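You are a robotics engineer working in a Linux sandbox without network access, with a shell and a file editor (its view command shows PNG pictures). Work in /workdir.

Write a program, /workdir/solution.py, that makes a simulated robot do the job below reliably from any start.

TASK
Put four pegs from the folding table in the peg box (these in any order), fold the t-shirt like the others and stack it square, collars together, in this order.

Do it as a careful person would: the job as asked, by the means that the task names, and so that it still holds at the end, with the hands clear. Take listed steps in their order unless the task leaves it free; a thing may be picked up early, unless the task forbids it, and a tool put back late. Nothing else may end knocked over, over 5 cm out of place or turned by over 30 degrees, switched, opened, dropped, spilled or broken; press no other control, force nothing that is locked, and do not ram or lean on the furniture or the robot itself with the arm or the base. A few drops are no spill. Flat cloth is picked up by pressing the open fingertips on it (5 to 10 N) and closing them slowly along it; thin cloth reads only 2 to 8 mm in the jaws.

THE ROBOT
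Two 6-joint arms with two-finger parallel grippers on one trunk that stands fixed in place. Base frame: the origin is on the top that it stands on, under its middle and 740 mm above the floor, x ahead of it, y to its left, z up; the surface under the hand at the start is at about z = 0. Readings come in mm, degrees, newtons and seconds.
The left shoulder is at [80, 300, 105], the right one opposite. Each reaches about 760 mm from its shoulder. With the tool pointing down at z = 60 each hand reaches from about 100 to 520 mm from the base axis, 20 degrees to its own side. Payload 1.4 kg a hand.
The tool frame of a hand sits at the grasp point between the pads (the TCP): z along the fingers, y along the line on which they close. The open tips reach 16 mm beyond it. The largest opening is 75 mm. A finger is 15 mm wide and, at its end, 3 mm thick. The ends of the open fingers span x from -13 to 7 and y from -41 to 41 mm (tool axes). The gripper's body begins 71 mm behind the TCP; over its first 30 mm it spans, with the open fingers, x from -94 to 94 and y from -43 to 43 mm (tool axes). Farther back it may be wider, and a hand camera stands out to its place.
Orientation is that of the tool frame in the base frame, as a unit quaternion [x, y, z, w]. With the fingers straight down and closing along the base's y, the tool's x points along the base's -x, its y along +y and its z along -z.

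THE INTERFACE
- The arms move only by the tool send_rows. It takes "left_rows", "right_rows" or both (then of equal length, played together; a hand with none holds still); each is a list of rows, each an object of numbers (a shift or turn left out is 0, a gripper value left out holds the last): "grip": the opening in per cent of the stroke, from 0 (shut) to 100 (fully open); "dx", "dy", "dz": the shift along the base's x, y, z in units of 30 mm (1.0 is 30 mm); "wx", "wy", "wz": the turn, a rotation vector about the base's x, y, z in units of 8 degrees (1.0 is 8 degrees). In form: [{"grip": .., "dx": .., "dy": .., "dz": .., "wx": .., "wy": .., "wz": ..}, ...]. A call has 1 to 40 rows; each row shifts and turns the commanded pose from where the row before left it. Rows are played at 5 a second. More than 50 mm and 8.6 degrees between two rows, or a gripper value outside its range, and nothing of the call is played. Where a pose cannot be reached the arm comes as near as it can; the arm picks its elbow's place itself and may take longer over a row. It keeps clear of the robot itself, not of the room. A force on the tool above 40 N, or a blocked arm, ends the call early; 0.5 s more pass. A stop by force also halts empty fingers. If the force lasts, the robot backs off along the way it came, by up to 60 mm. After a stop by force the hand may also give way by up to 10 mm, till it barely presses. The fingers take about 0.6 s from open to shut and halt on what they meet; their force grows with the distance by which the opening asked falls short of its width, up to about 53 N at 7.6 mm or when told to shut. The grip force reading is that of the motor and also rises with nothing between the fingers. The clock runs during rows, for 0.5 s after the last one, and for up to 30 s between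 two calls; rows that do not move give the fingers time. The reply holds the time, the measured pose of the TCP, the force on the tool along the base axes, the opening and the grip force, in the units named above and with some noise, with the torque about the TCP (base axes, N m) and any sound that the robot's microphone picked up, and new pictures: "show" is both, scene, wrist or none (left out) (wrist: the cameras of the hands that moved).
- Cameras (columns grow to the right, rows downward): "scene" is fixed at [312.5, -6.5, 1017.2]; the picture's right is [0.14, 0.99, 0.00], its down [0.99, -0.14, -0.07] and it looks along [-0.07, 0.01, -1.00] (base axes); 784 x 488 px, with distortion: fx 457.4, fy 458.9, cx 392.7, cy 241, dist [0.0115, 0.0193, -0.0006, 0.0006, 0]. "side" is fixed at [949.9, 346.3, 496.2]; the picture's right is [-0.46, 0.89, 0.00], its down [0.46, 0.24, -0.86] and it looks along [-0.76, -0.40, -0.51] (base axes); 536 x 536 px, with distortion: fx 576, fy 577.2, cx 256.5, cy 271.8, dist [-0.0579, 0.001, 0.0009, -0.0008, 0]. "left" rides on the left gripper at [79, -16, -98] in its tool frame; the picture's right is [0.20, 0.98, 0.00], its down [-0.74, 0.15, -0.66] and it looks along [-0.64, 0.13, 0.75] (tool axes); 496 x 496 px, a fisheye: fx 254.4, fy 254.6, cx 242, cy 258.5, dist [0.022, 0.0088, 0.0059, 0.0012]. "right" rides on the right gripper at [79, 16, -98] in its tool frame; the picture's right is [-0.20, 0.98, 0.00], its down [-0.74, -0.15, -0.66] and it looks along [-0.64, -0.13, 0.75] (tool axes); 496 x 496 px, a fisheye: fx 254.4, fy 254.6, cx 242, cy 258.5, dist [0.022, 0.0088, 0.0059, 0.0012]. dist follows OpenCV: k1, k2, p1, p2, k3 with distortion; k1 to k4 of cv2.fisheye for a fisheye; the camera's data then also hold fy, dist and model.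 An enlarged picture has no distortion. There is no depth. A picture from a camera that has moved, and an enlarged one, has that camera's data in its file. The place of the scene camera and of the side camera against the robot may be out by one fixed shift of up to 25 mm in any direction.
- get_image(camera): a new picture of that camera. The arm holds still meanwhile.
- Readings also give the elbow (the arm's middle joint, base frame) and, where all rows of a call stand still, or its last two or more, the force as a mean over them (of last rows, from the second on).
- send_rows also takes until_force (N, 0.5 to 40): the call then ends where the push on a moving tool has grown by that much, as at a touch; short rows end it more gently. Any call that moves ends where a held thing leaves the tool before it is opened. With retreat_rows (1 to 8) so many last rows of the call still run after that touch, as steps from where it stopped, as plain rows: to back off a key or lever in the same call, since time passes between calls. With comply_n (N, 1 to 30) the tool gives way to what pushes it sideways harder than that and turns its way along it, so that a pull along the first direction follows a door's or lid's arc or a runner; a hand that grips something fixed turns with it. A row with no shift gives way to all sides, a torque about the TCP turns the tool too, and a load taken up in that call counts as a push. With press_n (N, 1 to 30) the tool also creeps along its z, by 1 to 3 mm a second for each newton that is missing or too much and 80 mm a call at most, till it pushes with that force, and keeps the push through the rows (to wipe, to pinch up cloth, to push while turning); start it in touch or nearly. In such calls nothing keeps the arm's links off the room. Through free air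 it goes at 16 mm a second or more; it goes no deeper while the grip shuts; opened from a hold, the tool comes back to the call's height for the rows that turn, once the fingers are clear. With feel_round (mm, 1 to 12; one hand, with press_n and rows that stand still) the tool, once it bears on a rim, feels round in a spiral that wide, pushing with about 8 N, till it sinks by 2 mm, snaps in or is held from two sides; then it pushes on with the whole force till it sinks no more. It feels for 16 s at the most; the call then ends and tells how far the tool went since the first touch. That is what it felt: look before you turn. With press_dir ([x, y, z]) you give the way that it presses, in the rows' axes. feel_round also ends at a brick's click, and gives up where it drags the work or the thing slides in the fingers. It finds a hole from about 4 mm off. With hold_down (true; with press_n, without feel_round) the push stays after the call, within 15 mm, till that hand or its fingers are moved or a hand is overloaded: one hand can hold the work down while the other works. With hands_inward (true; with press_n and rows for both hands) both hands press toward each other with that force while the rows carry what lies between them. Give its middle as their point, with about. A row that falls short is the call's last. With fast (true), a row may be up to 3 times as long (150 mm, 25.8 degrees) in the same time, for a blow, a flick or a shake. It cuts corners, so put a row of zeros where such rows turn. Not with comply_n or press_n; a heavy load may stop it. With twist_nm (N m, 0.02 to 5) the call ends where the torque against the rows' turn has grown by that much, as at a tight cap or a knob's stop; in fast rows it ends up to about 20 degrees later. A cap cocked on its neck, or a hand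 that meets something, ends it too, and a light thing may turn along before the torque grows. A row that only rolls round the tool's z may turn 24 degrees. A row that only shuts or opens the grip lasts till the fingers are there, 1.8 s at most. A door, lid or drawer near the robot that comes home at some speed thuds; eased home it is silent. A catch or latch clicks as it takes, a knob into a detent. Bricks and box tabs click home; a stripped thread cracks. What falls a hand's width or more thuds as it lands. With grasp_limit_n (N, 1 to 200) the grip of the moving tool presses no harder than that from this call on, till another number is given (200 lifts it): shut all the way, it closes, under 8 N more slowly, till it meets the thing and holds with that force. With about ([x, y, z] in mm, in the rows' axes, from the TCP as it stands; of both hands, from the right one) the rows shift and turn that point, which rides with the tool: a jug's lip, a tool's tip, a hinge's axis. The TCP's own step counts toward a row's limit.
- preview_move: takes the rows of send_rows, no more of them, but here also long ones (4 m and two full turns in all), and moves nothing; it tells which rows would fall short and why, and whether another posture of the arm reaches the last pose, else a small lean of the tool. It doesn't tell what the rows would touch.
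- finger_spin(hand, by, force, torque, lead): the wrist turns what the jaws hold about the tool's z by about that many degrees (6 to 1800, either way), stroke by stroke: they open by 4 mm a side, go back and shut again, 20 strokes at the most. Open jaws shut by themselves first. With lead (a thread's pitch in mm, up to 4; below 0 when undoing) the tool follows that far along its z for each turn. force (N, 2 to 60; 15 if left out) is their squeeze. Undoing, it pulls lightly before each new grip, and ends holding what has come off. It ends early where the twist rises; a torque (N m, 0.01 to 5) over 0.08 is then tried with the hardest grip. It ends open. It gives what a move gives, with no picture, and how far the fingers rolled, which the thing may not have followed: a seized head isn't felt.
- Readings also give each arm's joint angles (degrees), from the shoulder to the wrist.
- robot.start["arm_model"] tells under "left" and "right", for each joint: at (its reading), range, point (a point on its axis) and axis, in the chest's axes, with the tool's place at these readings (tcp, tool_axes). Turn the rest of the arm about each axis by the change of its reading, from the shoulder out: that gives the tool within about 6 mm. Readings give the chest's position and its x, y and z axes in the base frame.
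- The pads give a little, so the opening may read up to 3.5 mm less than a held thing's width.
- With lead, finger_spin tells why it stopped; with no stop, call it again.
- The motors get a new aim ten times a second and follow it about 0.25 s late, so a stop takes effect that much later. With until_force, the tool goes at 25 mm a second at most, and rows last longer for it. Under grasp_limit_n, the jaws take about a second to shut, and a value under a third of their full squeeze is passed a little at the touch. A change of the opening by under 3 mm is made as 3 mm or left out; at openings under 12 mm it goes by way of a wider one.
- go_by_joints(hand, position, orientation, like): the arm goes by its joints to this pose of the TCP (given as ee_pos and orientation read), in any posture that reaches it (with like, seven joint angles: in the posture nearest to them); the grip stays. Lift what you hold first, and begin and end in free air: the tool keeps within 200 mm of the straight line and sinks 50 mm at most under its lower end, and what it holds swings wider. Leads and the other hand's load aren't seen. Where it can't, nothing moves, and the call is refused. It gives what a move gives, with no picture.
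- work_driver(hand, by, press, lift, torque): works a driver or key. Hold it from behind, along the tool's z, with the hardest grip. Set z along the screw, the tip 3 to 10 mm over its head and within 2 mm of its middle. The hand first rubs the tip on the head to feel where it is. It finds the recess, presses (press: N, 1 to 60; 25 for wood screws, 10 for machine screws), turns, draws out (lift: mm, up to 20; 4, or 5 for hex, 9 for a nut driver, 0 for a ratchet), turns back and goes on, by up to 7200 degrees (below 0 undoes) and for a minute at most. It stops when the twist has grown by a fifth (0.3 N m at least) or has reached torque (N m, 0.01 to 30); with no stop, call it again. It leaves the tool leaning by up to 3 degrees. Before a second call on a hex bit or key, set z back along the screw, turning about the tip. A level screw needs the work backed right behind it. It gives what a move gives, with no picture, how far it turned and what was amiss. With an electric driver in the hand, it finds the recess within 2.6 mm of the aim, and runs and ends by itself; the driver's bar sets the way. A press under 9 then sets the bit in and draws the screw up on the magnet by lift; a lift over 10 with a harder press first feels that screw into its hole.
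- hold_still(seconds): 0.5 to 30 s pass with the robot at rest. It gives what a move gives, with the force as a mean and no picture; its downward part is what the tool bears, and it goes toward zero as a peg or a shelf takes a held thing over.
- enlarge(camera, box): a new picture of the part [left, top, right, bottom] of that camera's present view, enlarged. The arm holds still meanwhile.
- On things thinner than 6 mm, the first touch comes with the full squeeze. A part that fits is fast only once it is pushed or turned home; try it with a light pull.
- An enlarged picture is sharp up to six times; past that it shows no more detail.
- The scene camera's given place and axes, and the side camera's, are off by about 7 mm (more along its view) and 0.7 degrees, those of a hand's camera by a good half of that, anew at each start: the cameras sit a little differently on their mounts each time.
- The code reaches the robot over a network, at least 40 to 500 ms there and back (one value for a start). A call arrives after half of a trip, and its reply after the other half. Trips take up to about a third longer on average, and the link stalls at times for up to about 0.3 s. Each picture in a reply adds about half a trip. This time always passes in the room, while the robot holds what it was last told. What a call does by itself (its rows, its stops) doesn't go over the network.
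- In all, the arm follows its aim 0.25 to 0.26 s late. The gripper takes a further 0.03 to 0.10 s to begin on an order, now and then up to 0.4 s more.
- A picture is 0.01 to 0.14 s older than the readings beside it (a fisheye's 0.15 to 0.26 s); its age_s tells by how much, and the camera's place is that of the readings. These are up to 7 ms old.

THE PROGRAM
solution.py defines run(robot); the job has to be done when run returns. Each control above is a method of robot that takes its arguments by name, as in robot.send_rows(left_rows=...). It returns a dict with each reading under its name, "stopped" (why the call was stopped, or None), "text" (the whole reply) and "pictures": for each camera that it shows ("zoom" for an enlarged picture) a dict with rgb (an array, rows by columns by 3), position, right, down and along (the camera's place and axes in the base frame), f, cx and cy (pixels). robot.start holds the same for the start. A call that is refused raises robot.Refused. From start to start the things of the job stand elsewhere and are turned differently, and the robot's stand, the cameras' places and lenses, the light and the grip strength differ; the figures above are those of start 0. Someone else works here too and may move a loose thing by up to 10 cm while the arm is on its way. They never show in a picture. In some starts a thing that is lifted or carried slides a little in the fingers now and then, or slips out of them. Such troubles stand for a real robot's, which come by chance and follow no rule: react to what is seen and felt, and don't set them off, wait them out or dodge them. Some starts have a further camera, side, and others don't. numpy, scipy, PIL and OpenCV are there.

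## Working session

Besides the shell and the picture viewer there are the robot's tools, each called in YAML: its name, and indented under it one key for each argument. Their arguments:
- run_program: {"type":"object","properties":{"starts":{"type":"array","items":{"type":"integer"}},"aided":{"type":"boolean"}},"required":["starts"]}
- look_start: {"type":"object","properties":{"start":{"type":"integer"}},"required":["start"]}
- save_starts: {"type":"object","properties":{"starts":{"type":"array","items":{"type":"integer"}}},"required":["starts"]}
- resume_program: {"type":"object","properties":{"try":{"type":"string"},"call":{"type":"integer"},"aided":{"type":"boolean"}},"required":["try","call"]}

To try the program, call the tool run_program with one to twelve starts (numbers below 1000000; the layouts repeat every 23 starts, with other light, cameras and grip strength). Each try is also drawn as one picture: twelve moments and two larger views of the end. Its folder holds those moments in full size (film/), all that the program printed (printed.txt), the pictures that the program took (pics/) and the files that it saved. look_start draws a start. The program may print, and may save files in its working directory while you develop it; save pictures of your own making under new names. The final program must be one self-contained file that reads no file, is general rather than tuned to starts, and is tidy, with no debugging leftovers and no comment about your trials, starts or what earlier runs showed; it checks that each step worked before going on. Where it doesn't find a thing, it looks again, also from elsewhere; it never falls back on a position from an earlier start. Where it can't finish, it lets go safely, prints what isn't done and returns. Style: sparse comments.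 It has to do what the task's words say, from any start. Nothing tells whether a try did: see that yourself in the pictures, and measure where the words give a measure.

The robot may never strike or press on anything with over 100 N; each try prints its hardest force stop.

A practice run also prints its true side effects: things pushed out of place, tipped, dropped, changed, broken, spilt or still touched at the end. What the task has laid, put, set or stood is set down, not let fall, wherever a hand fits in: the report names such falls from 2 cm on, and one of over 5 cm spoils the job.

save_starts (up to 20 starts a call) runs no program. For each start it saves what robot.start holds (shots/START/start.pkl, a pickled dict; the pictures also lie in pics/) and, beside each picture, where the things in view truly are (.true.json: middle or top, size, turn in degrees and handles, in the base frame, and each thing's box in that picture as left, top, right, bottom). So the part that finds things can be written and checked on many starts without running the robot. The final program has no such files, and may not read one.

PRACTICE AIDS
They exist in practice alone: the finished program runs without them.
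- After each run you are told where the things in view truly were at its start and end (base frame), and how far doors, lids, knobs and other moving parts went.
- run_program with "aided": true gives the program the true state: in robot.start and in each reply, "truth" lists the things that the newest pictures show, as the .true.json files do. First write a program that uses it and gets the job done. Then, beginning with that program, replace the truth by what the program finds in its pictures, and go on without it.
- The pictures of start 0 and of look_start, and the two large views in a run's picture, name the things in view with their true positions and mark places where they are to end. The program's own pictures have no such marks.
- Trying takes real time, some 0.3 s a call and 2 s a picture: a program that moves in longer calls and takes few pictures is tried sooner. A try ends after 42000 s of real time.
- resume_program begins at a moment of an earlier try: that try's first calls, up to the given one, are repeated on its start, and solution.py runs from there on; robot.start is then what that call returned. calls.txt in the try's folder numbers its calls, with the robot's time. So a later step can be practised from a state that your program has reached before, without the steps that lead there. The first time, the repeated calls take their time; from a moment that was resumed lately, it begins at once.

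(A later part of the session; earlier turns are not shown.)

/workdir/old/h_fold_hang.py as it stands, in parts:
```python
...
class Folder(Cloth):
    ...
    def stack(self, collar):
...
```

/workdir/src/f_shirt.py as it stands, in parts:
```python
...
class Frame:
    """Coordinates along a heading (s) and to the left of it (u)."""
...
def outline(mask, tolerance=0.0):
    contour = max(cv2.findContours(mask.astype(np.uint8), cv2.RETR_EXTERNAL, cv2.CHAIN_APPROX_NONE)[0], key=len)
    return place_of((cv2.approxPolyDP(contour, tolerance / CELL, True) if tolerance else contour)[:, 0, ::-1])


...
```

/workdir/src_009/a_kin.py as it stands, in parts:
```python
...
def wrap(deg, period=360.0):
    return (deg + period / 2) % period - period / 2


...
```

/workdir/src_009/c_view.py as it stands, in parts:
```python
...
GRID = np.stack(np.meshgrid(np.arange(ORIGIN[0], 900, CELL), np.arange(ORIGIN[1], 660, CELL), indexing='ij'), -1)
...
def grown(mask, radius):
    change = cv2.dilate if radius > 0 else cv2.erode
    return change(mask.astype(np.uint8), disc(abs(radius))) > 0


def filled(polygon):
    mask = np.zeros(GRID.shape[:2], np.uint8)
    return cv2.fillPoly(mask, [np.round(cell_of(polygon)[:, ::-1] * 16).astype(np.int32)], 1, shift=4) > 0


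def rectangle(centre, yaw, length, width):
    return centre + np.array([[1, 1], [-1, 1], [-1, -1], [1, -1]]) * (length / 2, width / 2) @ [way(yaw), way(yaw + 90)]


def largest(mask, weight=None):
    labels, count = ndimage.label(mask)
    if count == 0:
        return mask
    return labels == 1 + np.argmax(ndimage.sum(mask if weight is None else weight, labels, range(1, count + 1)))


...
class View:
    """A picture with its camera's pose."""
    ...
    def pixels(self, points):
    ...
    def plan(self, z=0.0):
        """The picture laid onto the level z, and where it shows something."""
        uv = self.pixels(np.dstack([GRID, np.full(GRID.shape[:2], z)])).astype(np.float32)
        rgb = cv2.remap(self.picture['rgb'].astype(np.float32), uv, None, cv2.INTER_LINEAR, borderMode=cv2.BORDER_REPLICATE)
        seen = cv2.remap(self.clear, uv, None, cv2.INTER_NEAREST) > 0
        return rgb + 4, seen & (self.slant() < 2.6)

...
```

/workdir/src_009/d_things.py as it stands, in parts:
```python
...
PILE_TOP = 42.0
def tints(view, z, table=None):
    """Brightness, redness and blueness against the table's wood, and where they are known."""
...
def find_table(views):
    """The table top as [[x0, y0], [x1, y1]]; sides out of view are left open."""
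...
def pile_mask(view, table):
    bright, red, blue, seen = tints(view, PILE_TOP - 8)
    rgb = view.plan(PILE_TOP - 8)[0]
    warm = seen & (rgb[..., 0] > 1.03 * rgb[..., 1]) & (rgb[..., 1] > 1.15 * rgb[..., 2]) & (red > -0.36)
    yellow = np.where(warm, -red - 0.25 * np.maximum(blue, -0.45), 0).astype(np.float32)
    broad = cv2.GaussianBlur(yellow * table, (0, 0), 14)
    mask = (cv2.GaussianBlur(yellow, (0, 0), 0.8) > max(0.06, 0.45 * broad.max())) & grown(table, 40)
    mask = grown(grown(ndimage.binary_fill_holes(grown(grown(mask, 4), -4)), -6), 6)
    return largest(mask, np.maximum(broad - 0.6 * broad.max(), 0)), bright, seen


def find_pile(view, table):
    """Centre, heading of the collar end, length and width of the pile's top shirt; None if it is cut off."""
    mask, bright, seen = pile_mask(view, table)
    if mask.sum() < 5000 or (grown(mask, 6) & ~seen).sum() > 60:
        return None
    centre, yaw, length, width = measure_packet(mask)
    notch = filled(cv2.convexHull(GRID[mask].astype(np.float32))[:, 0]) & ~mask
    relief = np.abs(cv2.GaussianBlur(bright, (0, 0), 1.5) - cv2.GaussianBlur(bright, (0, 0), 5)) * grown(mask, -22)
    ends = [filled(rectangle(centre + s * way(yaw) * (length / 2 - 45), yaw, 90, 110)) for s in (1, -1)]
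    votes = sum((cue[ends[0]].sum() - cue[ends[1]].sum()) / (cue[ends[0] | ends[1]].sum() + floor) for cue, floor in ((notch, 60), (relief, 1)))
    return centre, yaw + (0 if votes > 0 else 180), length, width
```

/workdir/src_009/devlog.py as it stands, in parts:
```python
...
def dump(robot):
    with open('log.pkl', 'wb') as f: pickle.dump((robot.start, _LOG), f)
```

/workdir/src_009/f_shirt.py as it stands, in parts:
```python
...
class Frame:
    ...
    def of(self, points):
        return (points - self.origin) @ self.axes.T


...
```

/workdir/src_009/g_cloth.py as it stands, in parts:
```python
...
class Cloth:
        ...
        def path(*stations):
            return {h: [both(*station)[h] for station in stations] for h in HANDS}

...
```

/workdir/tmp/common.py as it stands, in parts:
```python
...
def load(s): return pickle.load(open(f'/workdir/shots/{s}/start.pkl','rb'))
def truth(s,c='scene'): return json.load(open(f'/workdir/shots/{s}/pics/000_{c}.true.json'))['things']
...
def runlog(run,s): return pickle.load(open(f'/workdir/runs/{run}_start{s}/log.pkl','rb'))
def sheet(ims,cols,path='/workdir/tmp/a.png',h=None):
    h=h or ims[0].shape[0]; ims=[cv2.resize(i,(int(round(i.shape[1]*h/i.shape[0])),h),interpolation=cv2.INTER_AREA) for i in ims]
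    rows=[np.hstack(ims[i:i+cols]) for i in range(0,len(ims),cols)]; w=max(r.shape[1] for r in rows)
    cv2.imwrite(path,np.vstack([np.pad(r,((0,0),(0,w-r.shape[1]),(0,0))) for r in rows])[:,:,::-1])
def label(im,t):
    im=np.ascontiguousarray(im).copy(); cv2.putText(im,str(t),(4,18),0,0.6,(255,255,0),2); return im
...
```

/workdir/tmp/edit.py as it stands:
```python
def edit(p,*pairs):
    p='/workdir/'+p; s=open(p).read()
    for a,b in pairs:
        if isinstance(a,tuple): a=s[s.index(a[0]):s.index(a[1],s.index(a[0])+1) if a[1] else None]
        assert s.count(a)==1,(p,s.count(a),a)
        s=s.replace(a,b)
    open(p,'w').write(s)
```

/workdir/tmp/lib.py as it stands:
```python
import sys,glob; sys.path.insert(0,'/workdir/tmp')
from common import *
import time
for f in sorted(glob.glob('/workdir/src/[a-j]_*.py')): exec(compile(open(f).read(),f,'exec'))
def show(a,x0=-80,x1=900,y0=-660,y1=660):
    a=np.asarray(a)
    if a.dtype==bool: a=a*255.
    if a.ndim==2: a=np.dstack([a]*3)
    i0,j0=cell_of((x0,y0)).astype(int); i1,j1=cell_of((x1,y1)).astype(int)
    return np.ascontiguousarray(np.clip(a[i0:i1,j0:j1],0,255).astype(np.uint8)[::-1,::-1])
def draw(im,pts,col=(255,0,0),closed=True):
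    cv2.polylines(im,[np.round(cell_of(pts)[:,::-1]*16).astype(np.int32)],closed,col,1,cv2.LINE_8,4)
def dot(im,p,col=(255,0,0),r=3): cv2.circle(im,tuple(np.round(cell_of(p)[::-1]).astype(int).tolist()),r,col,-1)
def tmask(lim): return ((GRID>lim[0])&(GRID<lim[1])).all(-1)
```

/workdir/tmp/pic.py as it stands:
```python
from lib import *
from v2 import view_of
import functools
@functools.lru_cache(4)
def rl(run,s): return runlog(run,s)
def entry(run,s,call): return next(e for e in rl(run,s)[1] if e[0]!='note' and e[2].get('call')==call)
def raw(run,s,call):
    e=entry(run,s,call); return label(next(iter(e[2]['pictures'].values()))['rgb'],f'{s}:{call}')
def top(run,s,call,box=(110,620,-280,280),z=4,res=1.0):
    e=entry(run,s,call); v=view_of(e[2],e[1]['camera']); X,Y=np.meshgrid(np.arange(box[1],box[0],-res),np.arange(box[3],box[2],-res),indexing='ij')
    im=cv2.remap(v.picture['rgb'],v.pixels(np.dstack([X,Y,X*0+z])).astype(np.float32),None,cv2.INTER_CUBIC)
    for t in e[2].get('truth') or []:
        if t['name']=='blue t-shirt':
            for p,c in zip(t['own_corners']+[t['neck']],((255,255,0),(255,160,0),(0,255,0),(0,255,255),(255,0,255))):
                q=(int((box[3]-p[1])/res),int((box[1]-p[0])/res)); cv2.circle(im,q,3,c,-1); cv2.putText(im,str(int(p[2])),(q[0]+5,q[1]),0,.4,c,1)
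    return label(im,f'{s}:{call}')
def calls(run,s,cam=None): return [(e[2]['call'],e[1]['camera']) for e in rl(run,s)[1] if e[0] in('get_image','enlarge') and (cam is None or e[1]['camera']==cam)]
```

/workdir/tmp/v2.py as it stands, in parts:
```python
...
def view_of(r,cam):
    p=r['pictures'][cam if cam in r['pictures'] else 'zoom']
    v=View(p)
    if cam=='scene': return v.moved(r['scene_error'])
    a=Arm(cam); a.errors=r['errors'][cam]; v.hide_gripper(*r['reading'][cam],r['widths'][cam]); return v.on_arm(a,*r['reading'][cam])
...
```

```bash
cd /workdir/tmp; cat > q.py <<'E'
from pic import *
import lib; lib.note=lambda *a:None
ims=[]; seen=set()
for f in sorted(glob.glob('/workdir/runs/00[789]_start*/log.pkl'))[::-1]:
    run,s=f.split('/')[-2].split('_start'); s=int(s)
    if s in seen: continue
    st,L=runlog(run,s)
    k=[i for i,l in enumerate(L) if l[0]=='note' and l[1][0]=='pile']
    if not k: continue
    k=k[-1]; n,kw,r=L[k-1]
    if n!='get_image': continue
    seen.add(s); v=view_of(r,kw['camera']); tab=tmask([e for e in L if e[0]=='note' and e[1][0]=='table'][-1][1][1].reshape(2,2))
    pile=find_pile(v,tab); T={t['name']:t for t in r['truth']}; y=T['folded yellow t-shirt']; rd=T.get('folded red t-shirt')
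    c=np.array(y['centre'][:2]); F=Frame(c,y['yaw']+90); R=1.0
    S,U=np.meshgrid(np.arange(150,-150,-R),np.arange(130,-130,-R),indexing='ij'); P=F(np.stack([S,U],-1))
    im=np.ascontiguousarray(cv2.remap(v.picture['rgb'],v.pixels(np.dstack([P,S*0+34])).astype(np.float32),None,cv2.INTER_CUBIC))
    def dr(pts,col): q=F.of(pts); cv2.polylines(im,[np.round(np.c_[130-q[:,1],150-q[:,0]]).astype(np.int32)],True,col,1)
    dr(rectangle(c,y['yaw']+90,229,189),(255,255,255)); dr(rectangle(*pile),(0,0,255))
    e=F.of(pile[0]); print(s,np.round(e),round(wrap(pile[1]-F.head),1),np.round(pile[2:]),y['size'],rd and (np.round(F.of(np.array(rd['centre'][:2]))),round(wrap(rd['yaw']-y['yaw']),1),rd['size']))
    ims.append(label(im,s))
sheet(ims,7)
E
python3 q.py
```

```text
8 [-3. -0.] 1.3 [220. 180.] [189.0, 229.0, 21.0] (array([ 7., -4.]), -3.0, [189.0, 229.0, 21.0])
7 [-7.  5.] 9.7 [230. 185.] [189.0, 229.0, 21.0] (array([11., -8.]), -2.0, [189.0, 229.0, 21.0])
5 [-8.  1.] 1.7 [218. 182.] [189.0, 229.0, 21.0] (array([12., -4.]), -2.0, [189.0, 229.0, 21.0])
4 [-4. -3.] 2.2 [219. 180.] [189.0, 229.0, 21.0] (array([ 8., -5.]), -3.0, [189.0, 229.0, 21.0])
20 [-5. -4.] 1.3 [220. 181.] [189.0, 229.0, 21.0] (array([ 11., -12.]), -2.0, [189.0, 229.0, 21.0])
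2 [-3. -1.] 0.8 [218. 181.] [189.0, 229.0, 21.0] (array([ 10., -12.]), -3.0, [189.0, 229.0, 21.0])
19 [-1.  2.] 2.2 [216. 180.] [189.0, 229.0, 21.0] (array([14., -2.]), -2.0, [189.0, 229.0, 21.0])
18 [-2.  1.] 1.5 [220. 181.] [189.0, 229.0, 21.0] (array([12., -7.]), -2.0, [189.0, 229.0, 21.0])
12 [-7. 12.] 19.9 [240. 196.] [189.0, 229.0, 21.0] (array([12., -6.]), -2.0, [189.0, 229.0, 21.0])
11 [-0.  1.] 2.6 [219. 179.] [189.0, 229.0, 21.0] (array([10., -9.]), -3.0, [189.0, 229.0, 21.0])
1 [-8. -6.] 1.4 [221. 183.] [189.0, 229.0, 21.0] (array([ 8., -4.]), -3.0, [189.0, 229.0, 21.0])
0 [-7. -3.] 1.5 [221. 184.] [189.0, 229.0, 21.0] (array([ 11., -13.]), -3.0, [189.0, 229.0, 21.0])
22 [-5. -1.] 1.5 [217. 183.] [189.0, 229.0, 21.0] (array([10., -9.]), -2.0, [189.0, 229.0, 21.0])
21 [-4. -2.] 1.8 [218. 181.] [189.0, 229.0, 21.0] (array([12., -7.]), -2.0, [189.0, 229.0, 21.0])
15 [-2.  1.] 1.9 [220. 184.] [189.0, 229.0, 21.0] (array([14., -2.]), -2.0, [189.0, 229.0, 21.0])
13 [-6. -1.] 1.7 [222. 182.] [189.0, 229.0, 21.0] (array([ 11., -12.]), -3.0, [189.0, 229.0, 21.0])
10 [-3. -3.] 2.1 [217. 178.] [189.0, 229.0, 21.0] (array([ 10., -11.]), -3.0, [189.0, 229.0, 21.0])Traceback (most recent call last):
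  File "/workdir/tmp/q.py", line 12, in <module>
    seen.add(s); v=view_of(r,kw['camera']); tab=tmask([e for e in L if e[0]=='note' and e[1][0]=='table'][-1][1][1].reshape(2,2))
                   ~~~~~~~^^^^^^^^^^^^^^^^
  File "/workdir/tmp/v2.py", line 6, in view_of
    a=Arm(cam); a.errors=r['errors'][cam]; v.hide_gripper(*r['reading'][cam],r['widths'][cam]); return v.on_arm(a,*r['reading'][cam])
                                                                                                       ~~~~~~~~^^^^^^^^^^^^^^^^^^^^^^
  File "/workdir/src/c_view.py", line 63, in on_arm
    q, S = arm.true_pose(p, R)
           ~~~~~~~~~~~~~^^^^^^
  File "/workdir/src/a_kin.py", line 147, in true_pose
    return p + true[0] - nominal[0] + self.errors[15:], true[1] @ nominal[1].T @ R
           ~~~~~~~~~~~~~~~~~~~~~~~~~^~~~~~~~~~~~~~~~~~
ValueError: operands could not be broadcast together with shapes (3,) (0,) 
```

View /workdir/tmp/a.png

```text
The path /workdir/tmp/a.png does not exist. Please provide a valid path.
```

```bash
cd /workdir/tmp; sed -i 's/00\[789\]_/00[89]_/' q.py; python3 q.py >/dev/null
```

```text
(no output)
```

View /workdir/tmp/a.png

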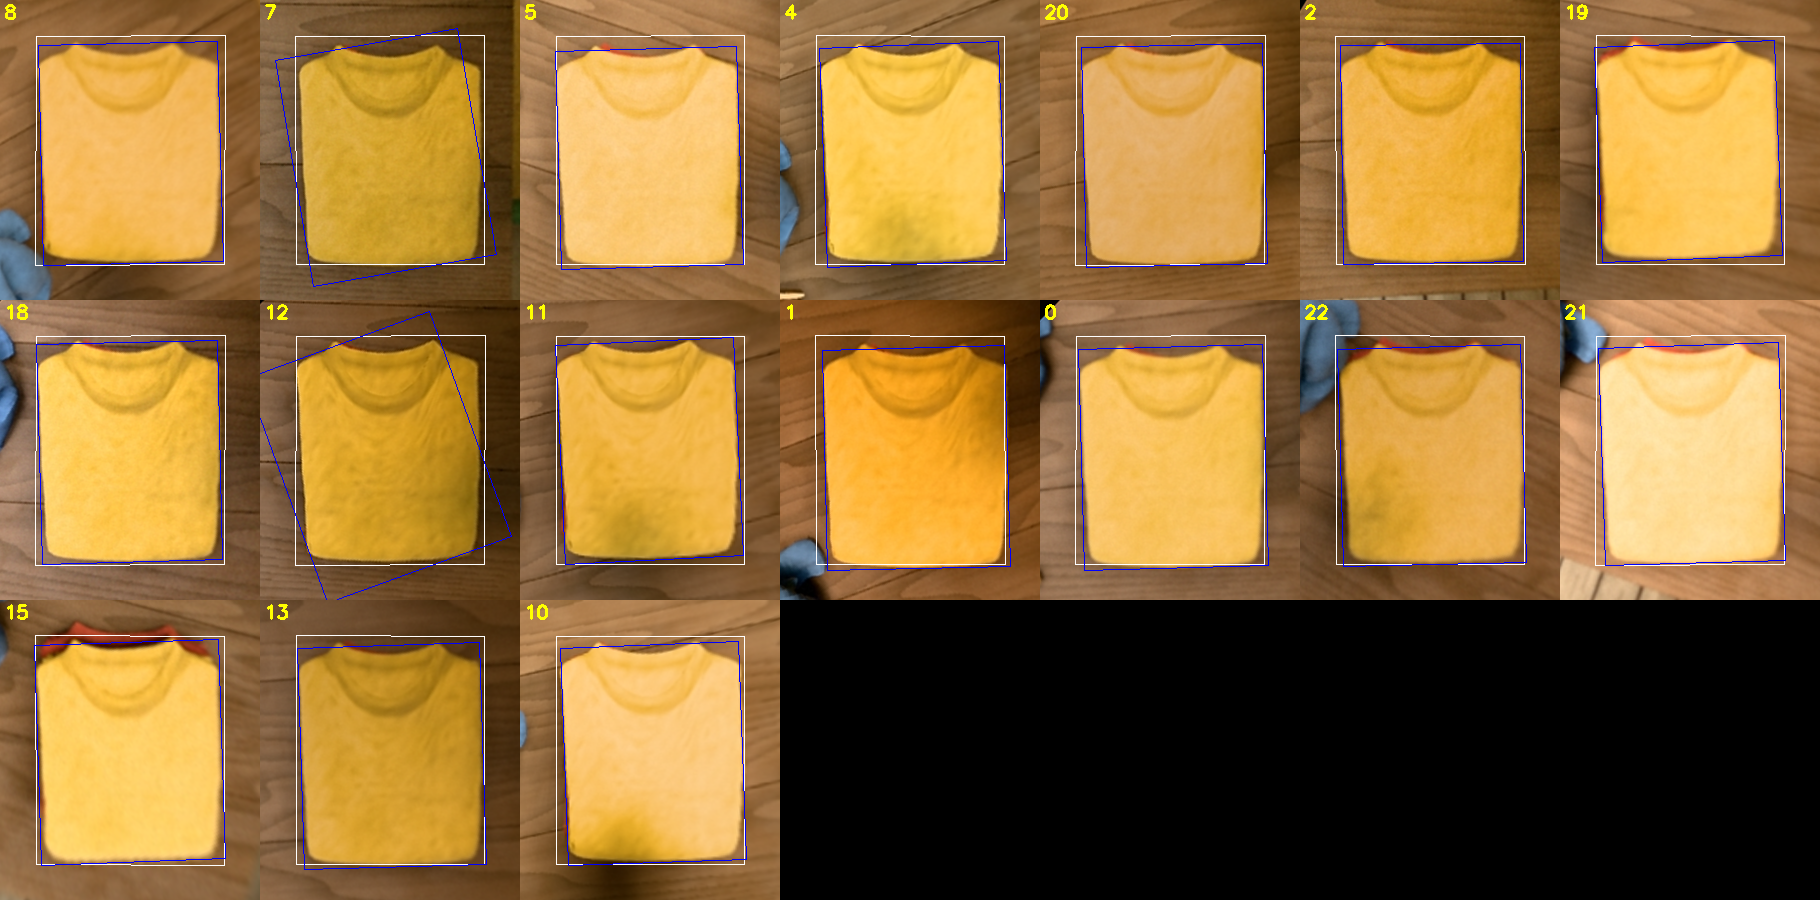

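```bash
cd /workdir/tmp; cat > q2.py <<'E'
from pic import *
import lib; lib.note=lambda *a:None
import pickle
D=[]; 
for f in sorted(glob.glob('/workdir/runs/00[89]_start*/log.pkl'))[::-1]:
    run,s=f.split('/')[-2].split('_start'); s=int(s)
    st,L=runlog(run,s); tab=[e for e in L if e[0]=='note' and e[1][0]=='table'][-1][1][1].reshape(2,2)
    k=[i for i,l in enumerate(L) if l[0]=='note' and l[1][0]=='pile'][-1]; n,kw,r=L[k-1]
    T={t['name']:t for t in r['truth']}; y=T['folded yellow t-shirt']
    D.append((s,'w',view_of(r,kw['camera']),tab,y))
    e=[e for e in L[k:] if e[0]=='get_image' and e[1]['camera']=='scene'][0]; D.append((s,'s',view_of(e[2],'scene'),tab,y))
pickle.dump([(a,b,(v.picture,v.place,v.axes,v.clear),t,y) for a,b,v,t,y in D],open('piles.pkl','wb'))
for s,k,v,tab,y in D:
    if s in (7,12,5,21,1) and k=='w':
        br,red,blue,seen=tints(v,34); m=filled(rectangle(np.array(y['centre'][:2]),y['yaw']+90,190,150)); rgb=v.plan(34)[0]
        ring=grown(m,70)&~grown(m,40)&seen&tmask(tab)
        P=lambda a,m:np.round(np.percentile(a[m],(1,50,99)),2)
        print(s,'in',P(red,m),P(blue,m),P(rgb[...,0]/rgb[...,1],m),'out',P(red,ring),P(blue,ring))
E
python3 q2.py
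```

```text
Traceback (most recent call last):
  File "/workdir/tmp/q2.py", line 7, in <module>
    st,L=runlog(run,s); tab=[e for e in L if e[0]=='note' and e[1][0]=='table'][-1][1][1].reshape(2,2)
         ~~~~~~^^^^^^^
  File "/workdir/tmp/common.py", line 21, in runlog
    def runlog(run,s): return pickle.load(open(f'/workdir/runs/{run}_start{s}/log.pkl','rb'))
                              ~~~~~~~~~~~^^^^^^^^^^^^^^^^^^^^^^^^^^^^^^^^^^^^^^^^^^^^^^^^^^^^
EOFError: Ran out of input
```

```bash
cd /workdir/tmp; ls -la ../runs/00[89]*/log.pkl | awk '$5<1000{print $9}'; sed -i "s|    st,L=runlog(run,s); tab|    if os.path.getsize(f)<1000: continue\n    st,L=runlog(run,s); tab|" q2.py; python3 q2.py
```

```text
Traceback (most recent call last):
  File "/workdir/tmp/q2.py", line 8, in <module>
    st,L=runlog(run,s); tab=[e for e in L if e[0]=='note' and e[1][0]=='table'][-1][1][1].reshape(2,2)
         ~~~~~~^^^^^^^
  File "/workdir/tmp/common.py", line 21, in runlog
    def runlog(run,s): return pickle.load(open(f'/workdir/runs/{run}_start{s}/log.pkl','rb'))
                              ~~~~~~~~~~~^^^^^^^^^^^^^^^^^^^^^^^^^^^^^^^^^^^^^^^^^^^^^^^^^^^^
EOFError: Ran out of input
```

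```bash
cd /workdir/tmp; ls -la ../runs/008*/log.pkl | awk '{print $5,$9}' | tr '\n' ' '; sed -i "s|    st,L=runlog(run,s); tab|    try: st,L=runlog(run,s)\n    except EOFError: continue\n    tab|" q2.py; python3 q2.py; df -h /workdir | tail -1; du -sh /workdir/runs
```

```text
65704531 ../runs/008_start1/log.pkl 41148530 ../runs/008_start10/log.pkl 41394528 ../runs/008_start13/log.pkl 50590570 ../runs/008_start15/log.pkl 42411162 ../runs/008_start19/log.pkl 64034882 ../runs/008_start2/log.pkl 46499385 ../runs/008_start21/log.pkl 41133037 ../runs/008_start22/log.pkl 41132843 ../runs/008_start4/log.pkl 31977122 ../runs/008_start5/log.pkl 50203787 ../runs/008_start7/log.pkl 46359610 ../runs/008_start8/log.pkl /dev/vda        252G  5.6G   76G   7% /
3.8G	/workdir/runsTraceback (most recent call last):
  File "/workdir/tmp/q2.py", line 12, in <module>
    T={t['name']:t for t in r['truth']}; y=T['folded yellow t-shirt']
                                           ~^^^^^^^^^^^^^^^^^^^^^^^^^
KeyError: 'folded yellow t-shirt'
```

```bash
cd /workdir/tmp; sed -i "s|; y=T\['folded yellow t-shirt'\]|; y=T.get('folded yellow t-shirt')\n    if not y or any(d[0]==s for d in D): continue|" q2.py; python3 q2.py
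```

```text
7 in [-0.    0.03  0.07] [-1.39 -0.96 -0.57] [1.25 1.29 1.34] out [-0.09  0.08  0.22] [-1.7  -0.27  0.02]
5 in [-0.08 -0.06  0.04] [-0.46 -0.15 -0.04] [1.22 1.25 1.38] out [-0.37  0.02  0.1 ] [-0.35 -0.04  0.46]
12 in [0.   0.03 0.07] [-1.64 -1.15 -0.8 ] [1.3  1.34 1.39] out [-0.02  0.1   0.27] [-1.61 -0.27  0.04]
1 in [-0.12 -0.01  0.06] [-1.78 -0.76 -0.2 ] [1.31 1.45 1.56] out [-1.09  0.09  0.26] [-1.52 -0.26  0.9 ]
21 in [-0.18 -0.15 -0.08] [-0.24 -0.02  0.05] [1.11 1.15 1.24] out [-0.86  0.03  0.13] [-0.33 -0.02  0.69]
```

```bash
cd /workdir; python3 - <<'E'
import sys; sys.path.insert(0,'tmp')
from edit import edit
edit('src/d_things.py',
(("    mask = grown(grown(ndimage.binary_fill_holes(grown(grown(mask, 4)","def find_pile"),'''    core = np.maximum(broad - 0.6 * broad.max(), 0)
    shades = cv2.GaussianBlur(np.dstack([red, np.maximum(blue, -0.8), bright]), (0, 0), 0.8)
    for refine in (True, True, False):
        mask = largest(grown(grown(ndimage.binary_fill_holes(grown(grown(mask, 4), -4)), -6), 6), core)
        if not refine or mask.sum() < 1500:
            break
        hull = filled(cv2.convexHull(GRID[mask].astype(np.float32))[:, 0])
        inside, outside = shades[grown(hull, -6) & warm], shades[grown(hull, 50) & ~grown(hull, 20) & warm & table]
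        if min(len(inside), len(outside)) > 200:
            levels = np.median(inside, 0), np.median(outside, 0)
            axis = np.linalg.solve(np.cov(inside.T) + np.cov(outside.T) + np.diag([1e-4, 1e-3, 0.03]), levels[0] - levels[1])
            mask = warm & grown(hull, 35) & ((shades - sum(levels) / 2) @ axis > 0)
    return mask, bright, seen


'''))
E
cd tmp; cat > q.py <<'E'
from pic import *
import lib; lib.note=lambda *a:None
ims=[]
for s,k,v,tab,y in pickle.load(open('piles.pkl','rb')):
    v=View(*v); pile=find_pile(v,tmask(tab)); c=np.array(y['centre'][:2]); F=Frame(c,y['yaw']+90); R=1.0
    S,U=np.meshgrid(np.arange(150,-150,-R),np.arange(130,-130,-R),indexing='ij'); P=F(np.stack([S,U],-1))
    im=np.ascontiguousarray(cv2.remap(v.picture['rgb'],v.pixels(np.dstack([P,S*0+34])).astype(np.float32),None,cv2.INTER_CUBIC))
    def dr(pts,col): q=F.of(pts); cv2.polylines(im,[np.round(np.c_[130-q[:,1],150-q[:,0]]).astype(np.int32)],True,col,1)
    m=pile_mask(v,tmask(tab))[0]
    if m.any(): dr(outline(m),(255,255,255))
    if pile: dr(rectangle(*pile),(0,0,255)); e=F.of(pile[0]); print(s,k,np.round(e),round(wrap(pile[1]-F.head),1),np.round(pile[2:]),end=' | ')
    ims.append(label(im,f'{s}{k}'))
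sheet(ims,10,h=200)
E
python3 q.py
```

```text
8 w [-2. -0.] 1.5 [222. 181.] | 7 w [-6. -0.] 0.9 [220. 182.] | 5 w [-7.  1.] 2.0 [221. 183.] | 4 w [-3. -3.] 2.1 [220. 180.] | 4 s [-2. -1.] 1.0 [222. 182.] | 20 w [-5. -4.] 1.2 [220. 184.] | 20 s [-1. -5.] 1.5 [221. 182.] | 2 w [-3. -3.] 1.0 [221. 182.] | 2 s [433.  47.] -84.2 [473. 161.] | 19 w [-0.  2.] 1.8 [217. 181.] | 18 w [-1. -0.] 1.1 [220. 184.] | 18 s [-1. -2.] 1.7 [223. 185.] | 12 w [-2.  0.] 2.1 [221. 183.] | 11 w [0. 1.] 2.4 [218. 179.] | 11 s [-1.  4.] 1.6 [219. 177.] | 1 w [-7. -6.] 1.1 [223. 185.] | 0 w [-7. -4.] 1.4 [222. 186.] | 0 s [-2. -3.] 0.7 [223. 185.] | 22 w [-5. -2.] 1.7 [217. 182.] | 22 s [1. 0.] 1.7 [221. 180.] | 21 w [-4. -2.] 1.9 [219. 182.] | 21 s [14. -0.] 1.9 [187. 181.] | 15 w [-2.  1.] 1.9 [219. 184.] | 15 s [ 98. 351.] 54.7 [336. 212.] | 13 w [-5. -2.] 1.0 [223. 185.] | 13 s [-2. -1.] 1.7 [223. 184.] | 10 w [-3. -3.] 2.2 [219. 181.] | 
```

View /workdir/tmp/a.png

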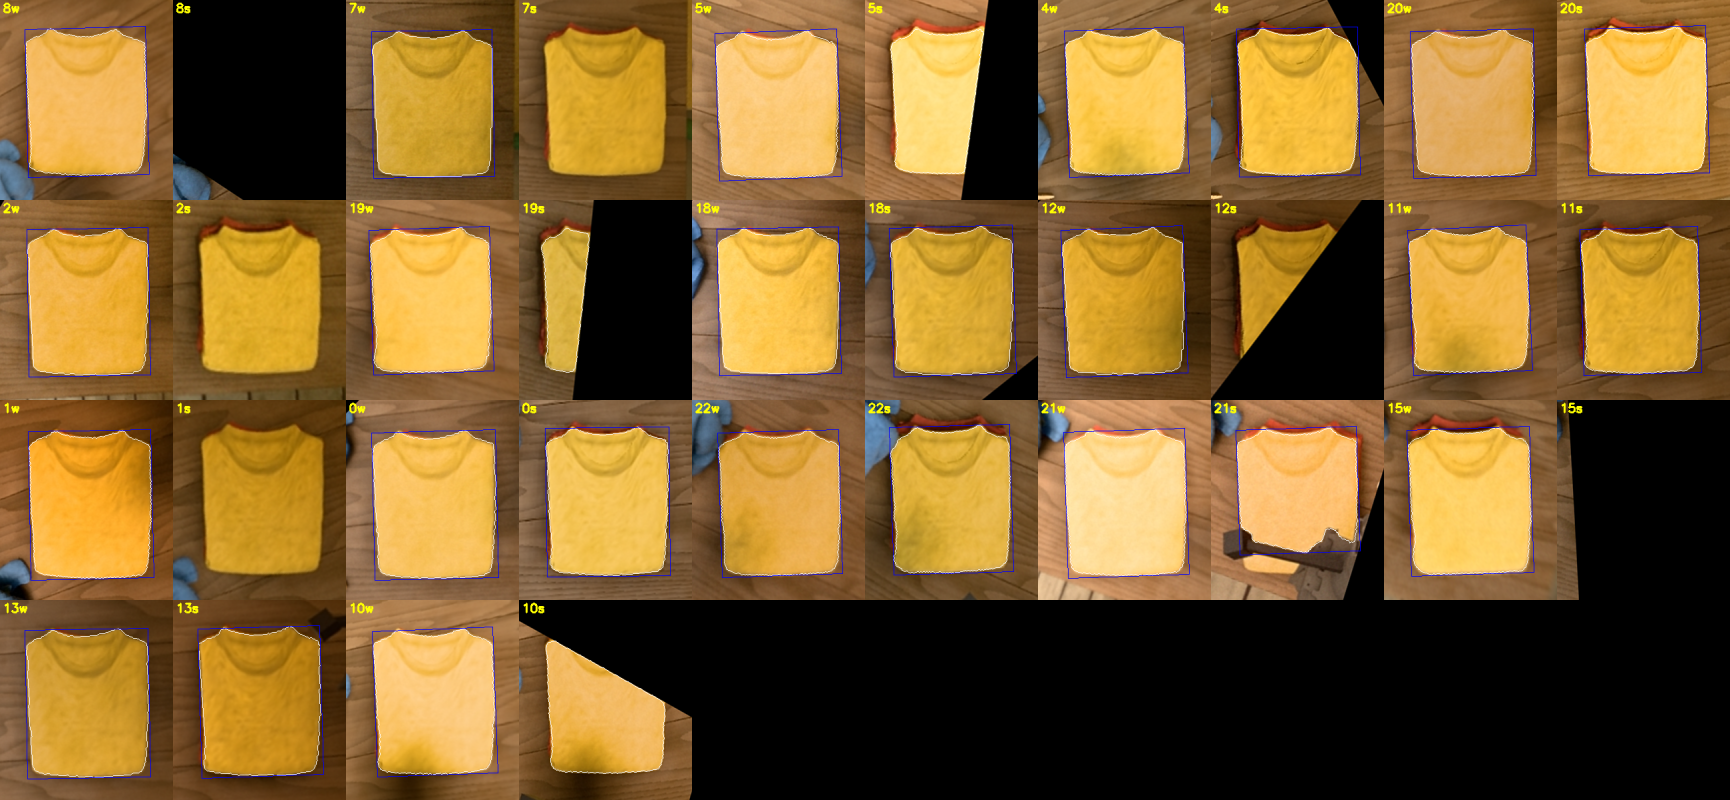

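```bash
cd /workdir/tmp; cat > q2.py <<'E'
from pic import *
D=[(s,k,View(*v),tmask(tab),y['centre'][:2]) for s,k,v,tab,y in pickle.load(open('piles.pkl','rb'))]
for s in range(40):
    st=load(s); v=View(st['pictures']['scene']); y=[t for t in truth(s) if 'yellow' in t['name']]
    if y: D.append((s,'0',v,tmask(find_table([v])),y[0]['centre'][:2]))
res={}
for s,k,view,table,c in D:
    bright, red, blue, seen = tints(view, PILE_TOP - 8); rgb = view.plan(PILE_TOP - 8)[0]
    near=np.linalg.norm(GRID-c,axis=-1)<70
    if seen[near].mean()<.7: continue
    warm = seen & (rgb[..., 0] > 1.03 * rgb[..., 1]) & (rgb[..., 1] > 1.15 * rgb[..., 2]) & (red > -0.36)
    for name,y in (('old',-red-.25*np.maximum(blue,-.45)),('a',-red-.25*np.maximum(blue,-.8)),('b',-red-.25*np.maximum(blue,-.8)+.15*np.clip(bright,-1,.6)),('c',-red-.3*np.maximum(blue,-1)+.25*np.clip(bright,-1,.6)),('d',-red-.4*np.maximum(blue,-1)+.2*np.clip(bright,-1,.6))):
        broad=cv2.GaussianBlur(np.where(warm,y,0).astype(np.float32)*table,(0,0),14); far=np.linalg.norm(GRID-c,axis=-1)>200
        res.setdefault(name,[]).append((round(float(broad[near].max()/broad[far].max()),2),f'{s}{k}'))
for n,r in res.items(): print(n,sorted(r)[:9])
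E
python3 q2.py
```

```text
old [(0.06, '140'), (0.15, '390'), (0.57, '7s'), (0.58, '2s'), (0.6, '90'), (0.74, '1s'), (0.76, '20'), (0.83, '340'), (0.87, '70')]
a [(0.06, '140'), (0.11, '390'), (0.7, '20w'), (0.88, '21s'), (0.93, '30'), (0.98, '90'), (1.04, '20'), (1.06, '370'), (1.1, '340')]
b [(0.04, '140'), (0.04, '390'), (0.42, '350'), (0.58, '70'), (0.74, '200'), (0.75, '20'), (0.82, '170'), (0.82, '90'), (1.14, '240')]
c [(0.0, '390'), (0.02, '140'), (0.56, '350'), (0.82, '200'), (0.83, '20'), (0.83, '70'), (0.93, '170'), (1.06, '90'), (1.27, '370')]
d [(0.0, '390'), (0.03, '140'), (0.92, '20'), (0.92, '70'), (1.23, '370'), (1.25, '200'), (1.39, '21s'), (1.48, '350'), (1.64, '00')]
```

```bash
cd /workdir; python3 - <<'E'
import sys; sys.path.insert(0,'tmp')
from edit import edit
edit('src/d_things.py',("np.where(warm, -red - 0.25 * np.maximum(blue, -0.45), 0)","np.where(warm, 0.2 * np.clip(bright, -1, 0.6) - red - 0.4 * np.maximum(blue, -1), 0)"),("max(0.06, 0.45 * broad.max())","max(0.1, 0.5 * broad.max())"))
E
cd tmp; python3 q.py
```

```text
8 w [-2. -0.] 1.5 [222. 181.] | 7 w [-6. -0.] 0.9 [220. 182.] | 7 s [-4. -1.] 1.7 [220. 181.] | 5 w [-7.  1.] 2.0 [221. 183.] | 4 w [-3. -3.] 2.1 [220. 180.] | 4 s [-2. -1.] 1.0 [222. 182.] | 20 w [-5. -4.] 1.2 [220. 184.] | 20 s [-1. -5.] 1.5 [221. 182.] | 2 w [-3. -3.] 1.0 [221. 182.] | 2 s [-0. -2.] 0.8 [221. 182.] | 19 w [-0.  2.] 1.8 [217. 181.] | 18 w [-1. -0.] 1.1 [220. 184.] | 18 s [-1. -2.] 1.7 [223. 185.] | 12 w [-2.  0.] 2.1 [221. 183.] | 11 w [0. 1.] 2.4 [218. 179.] | 11 s [-1.  4.] 1.5 [219. 177.] | 1 w [-7. -6.] 1.1 [223. 185.] | 1 s [-1. -5.] 0.9 [223. 183.] | 0 w [-7. -4.] 1.4 [222. 186.] | 0 s [-2. -3.] 0.7 [224. 185.] | 22 w [-5. -2.] 1.7 [217. 182.] | 22 s [1. 0.] 1.7 [221. 180.] | 21 w [-4. -2.] 1.9 [219.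 182.] | 21 s [14. -0.] 1.9 [187. 181.] | 15 w [-2.  1.] 1.9 [219. 184.] | 13 w [-5. -2.] 1.0 [223. 185.] | 13 s [-2. -1.] 1.7 [223. 184.] | 10 w [-3. -3.] 2.2 [219. 181.] | 
```

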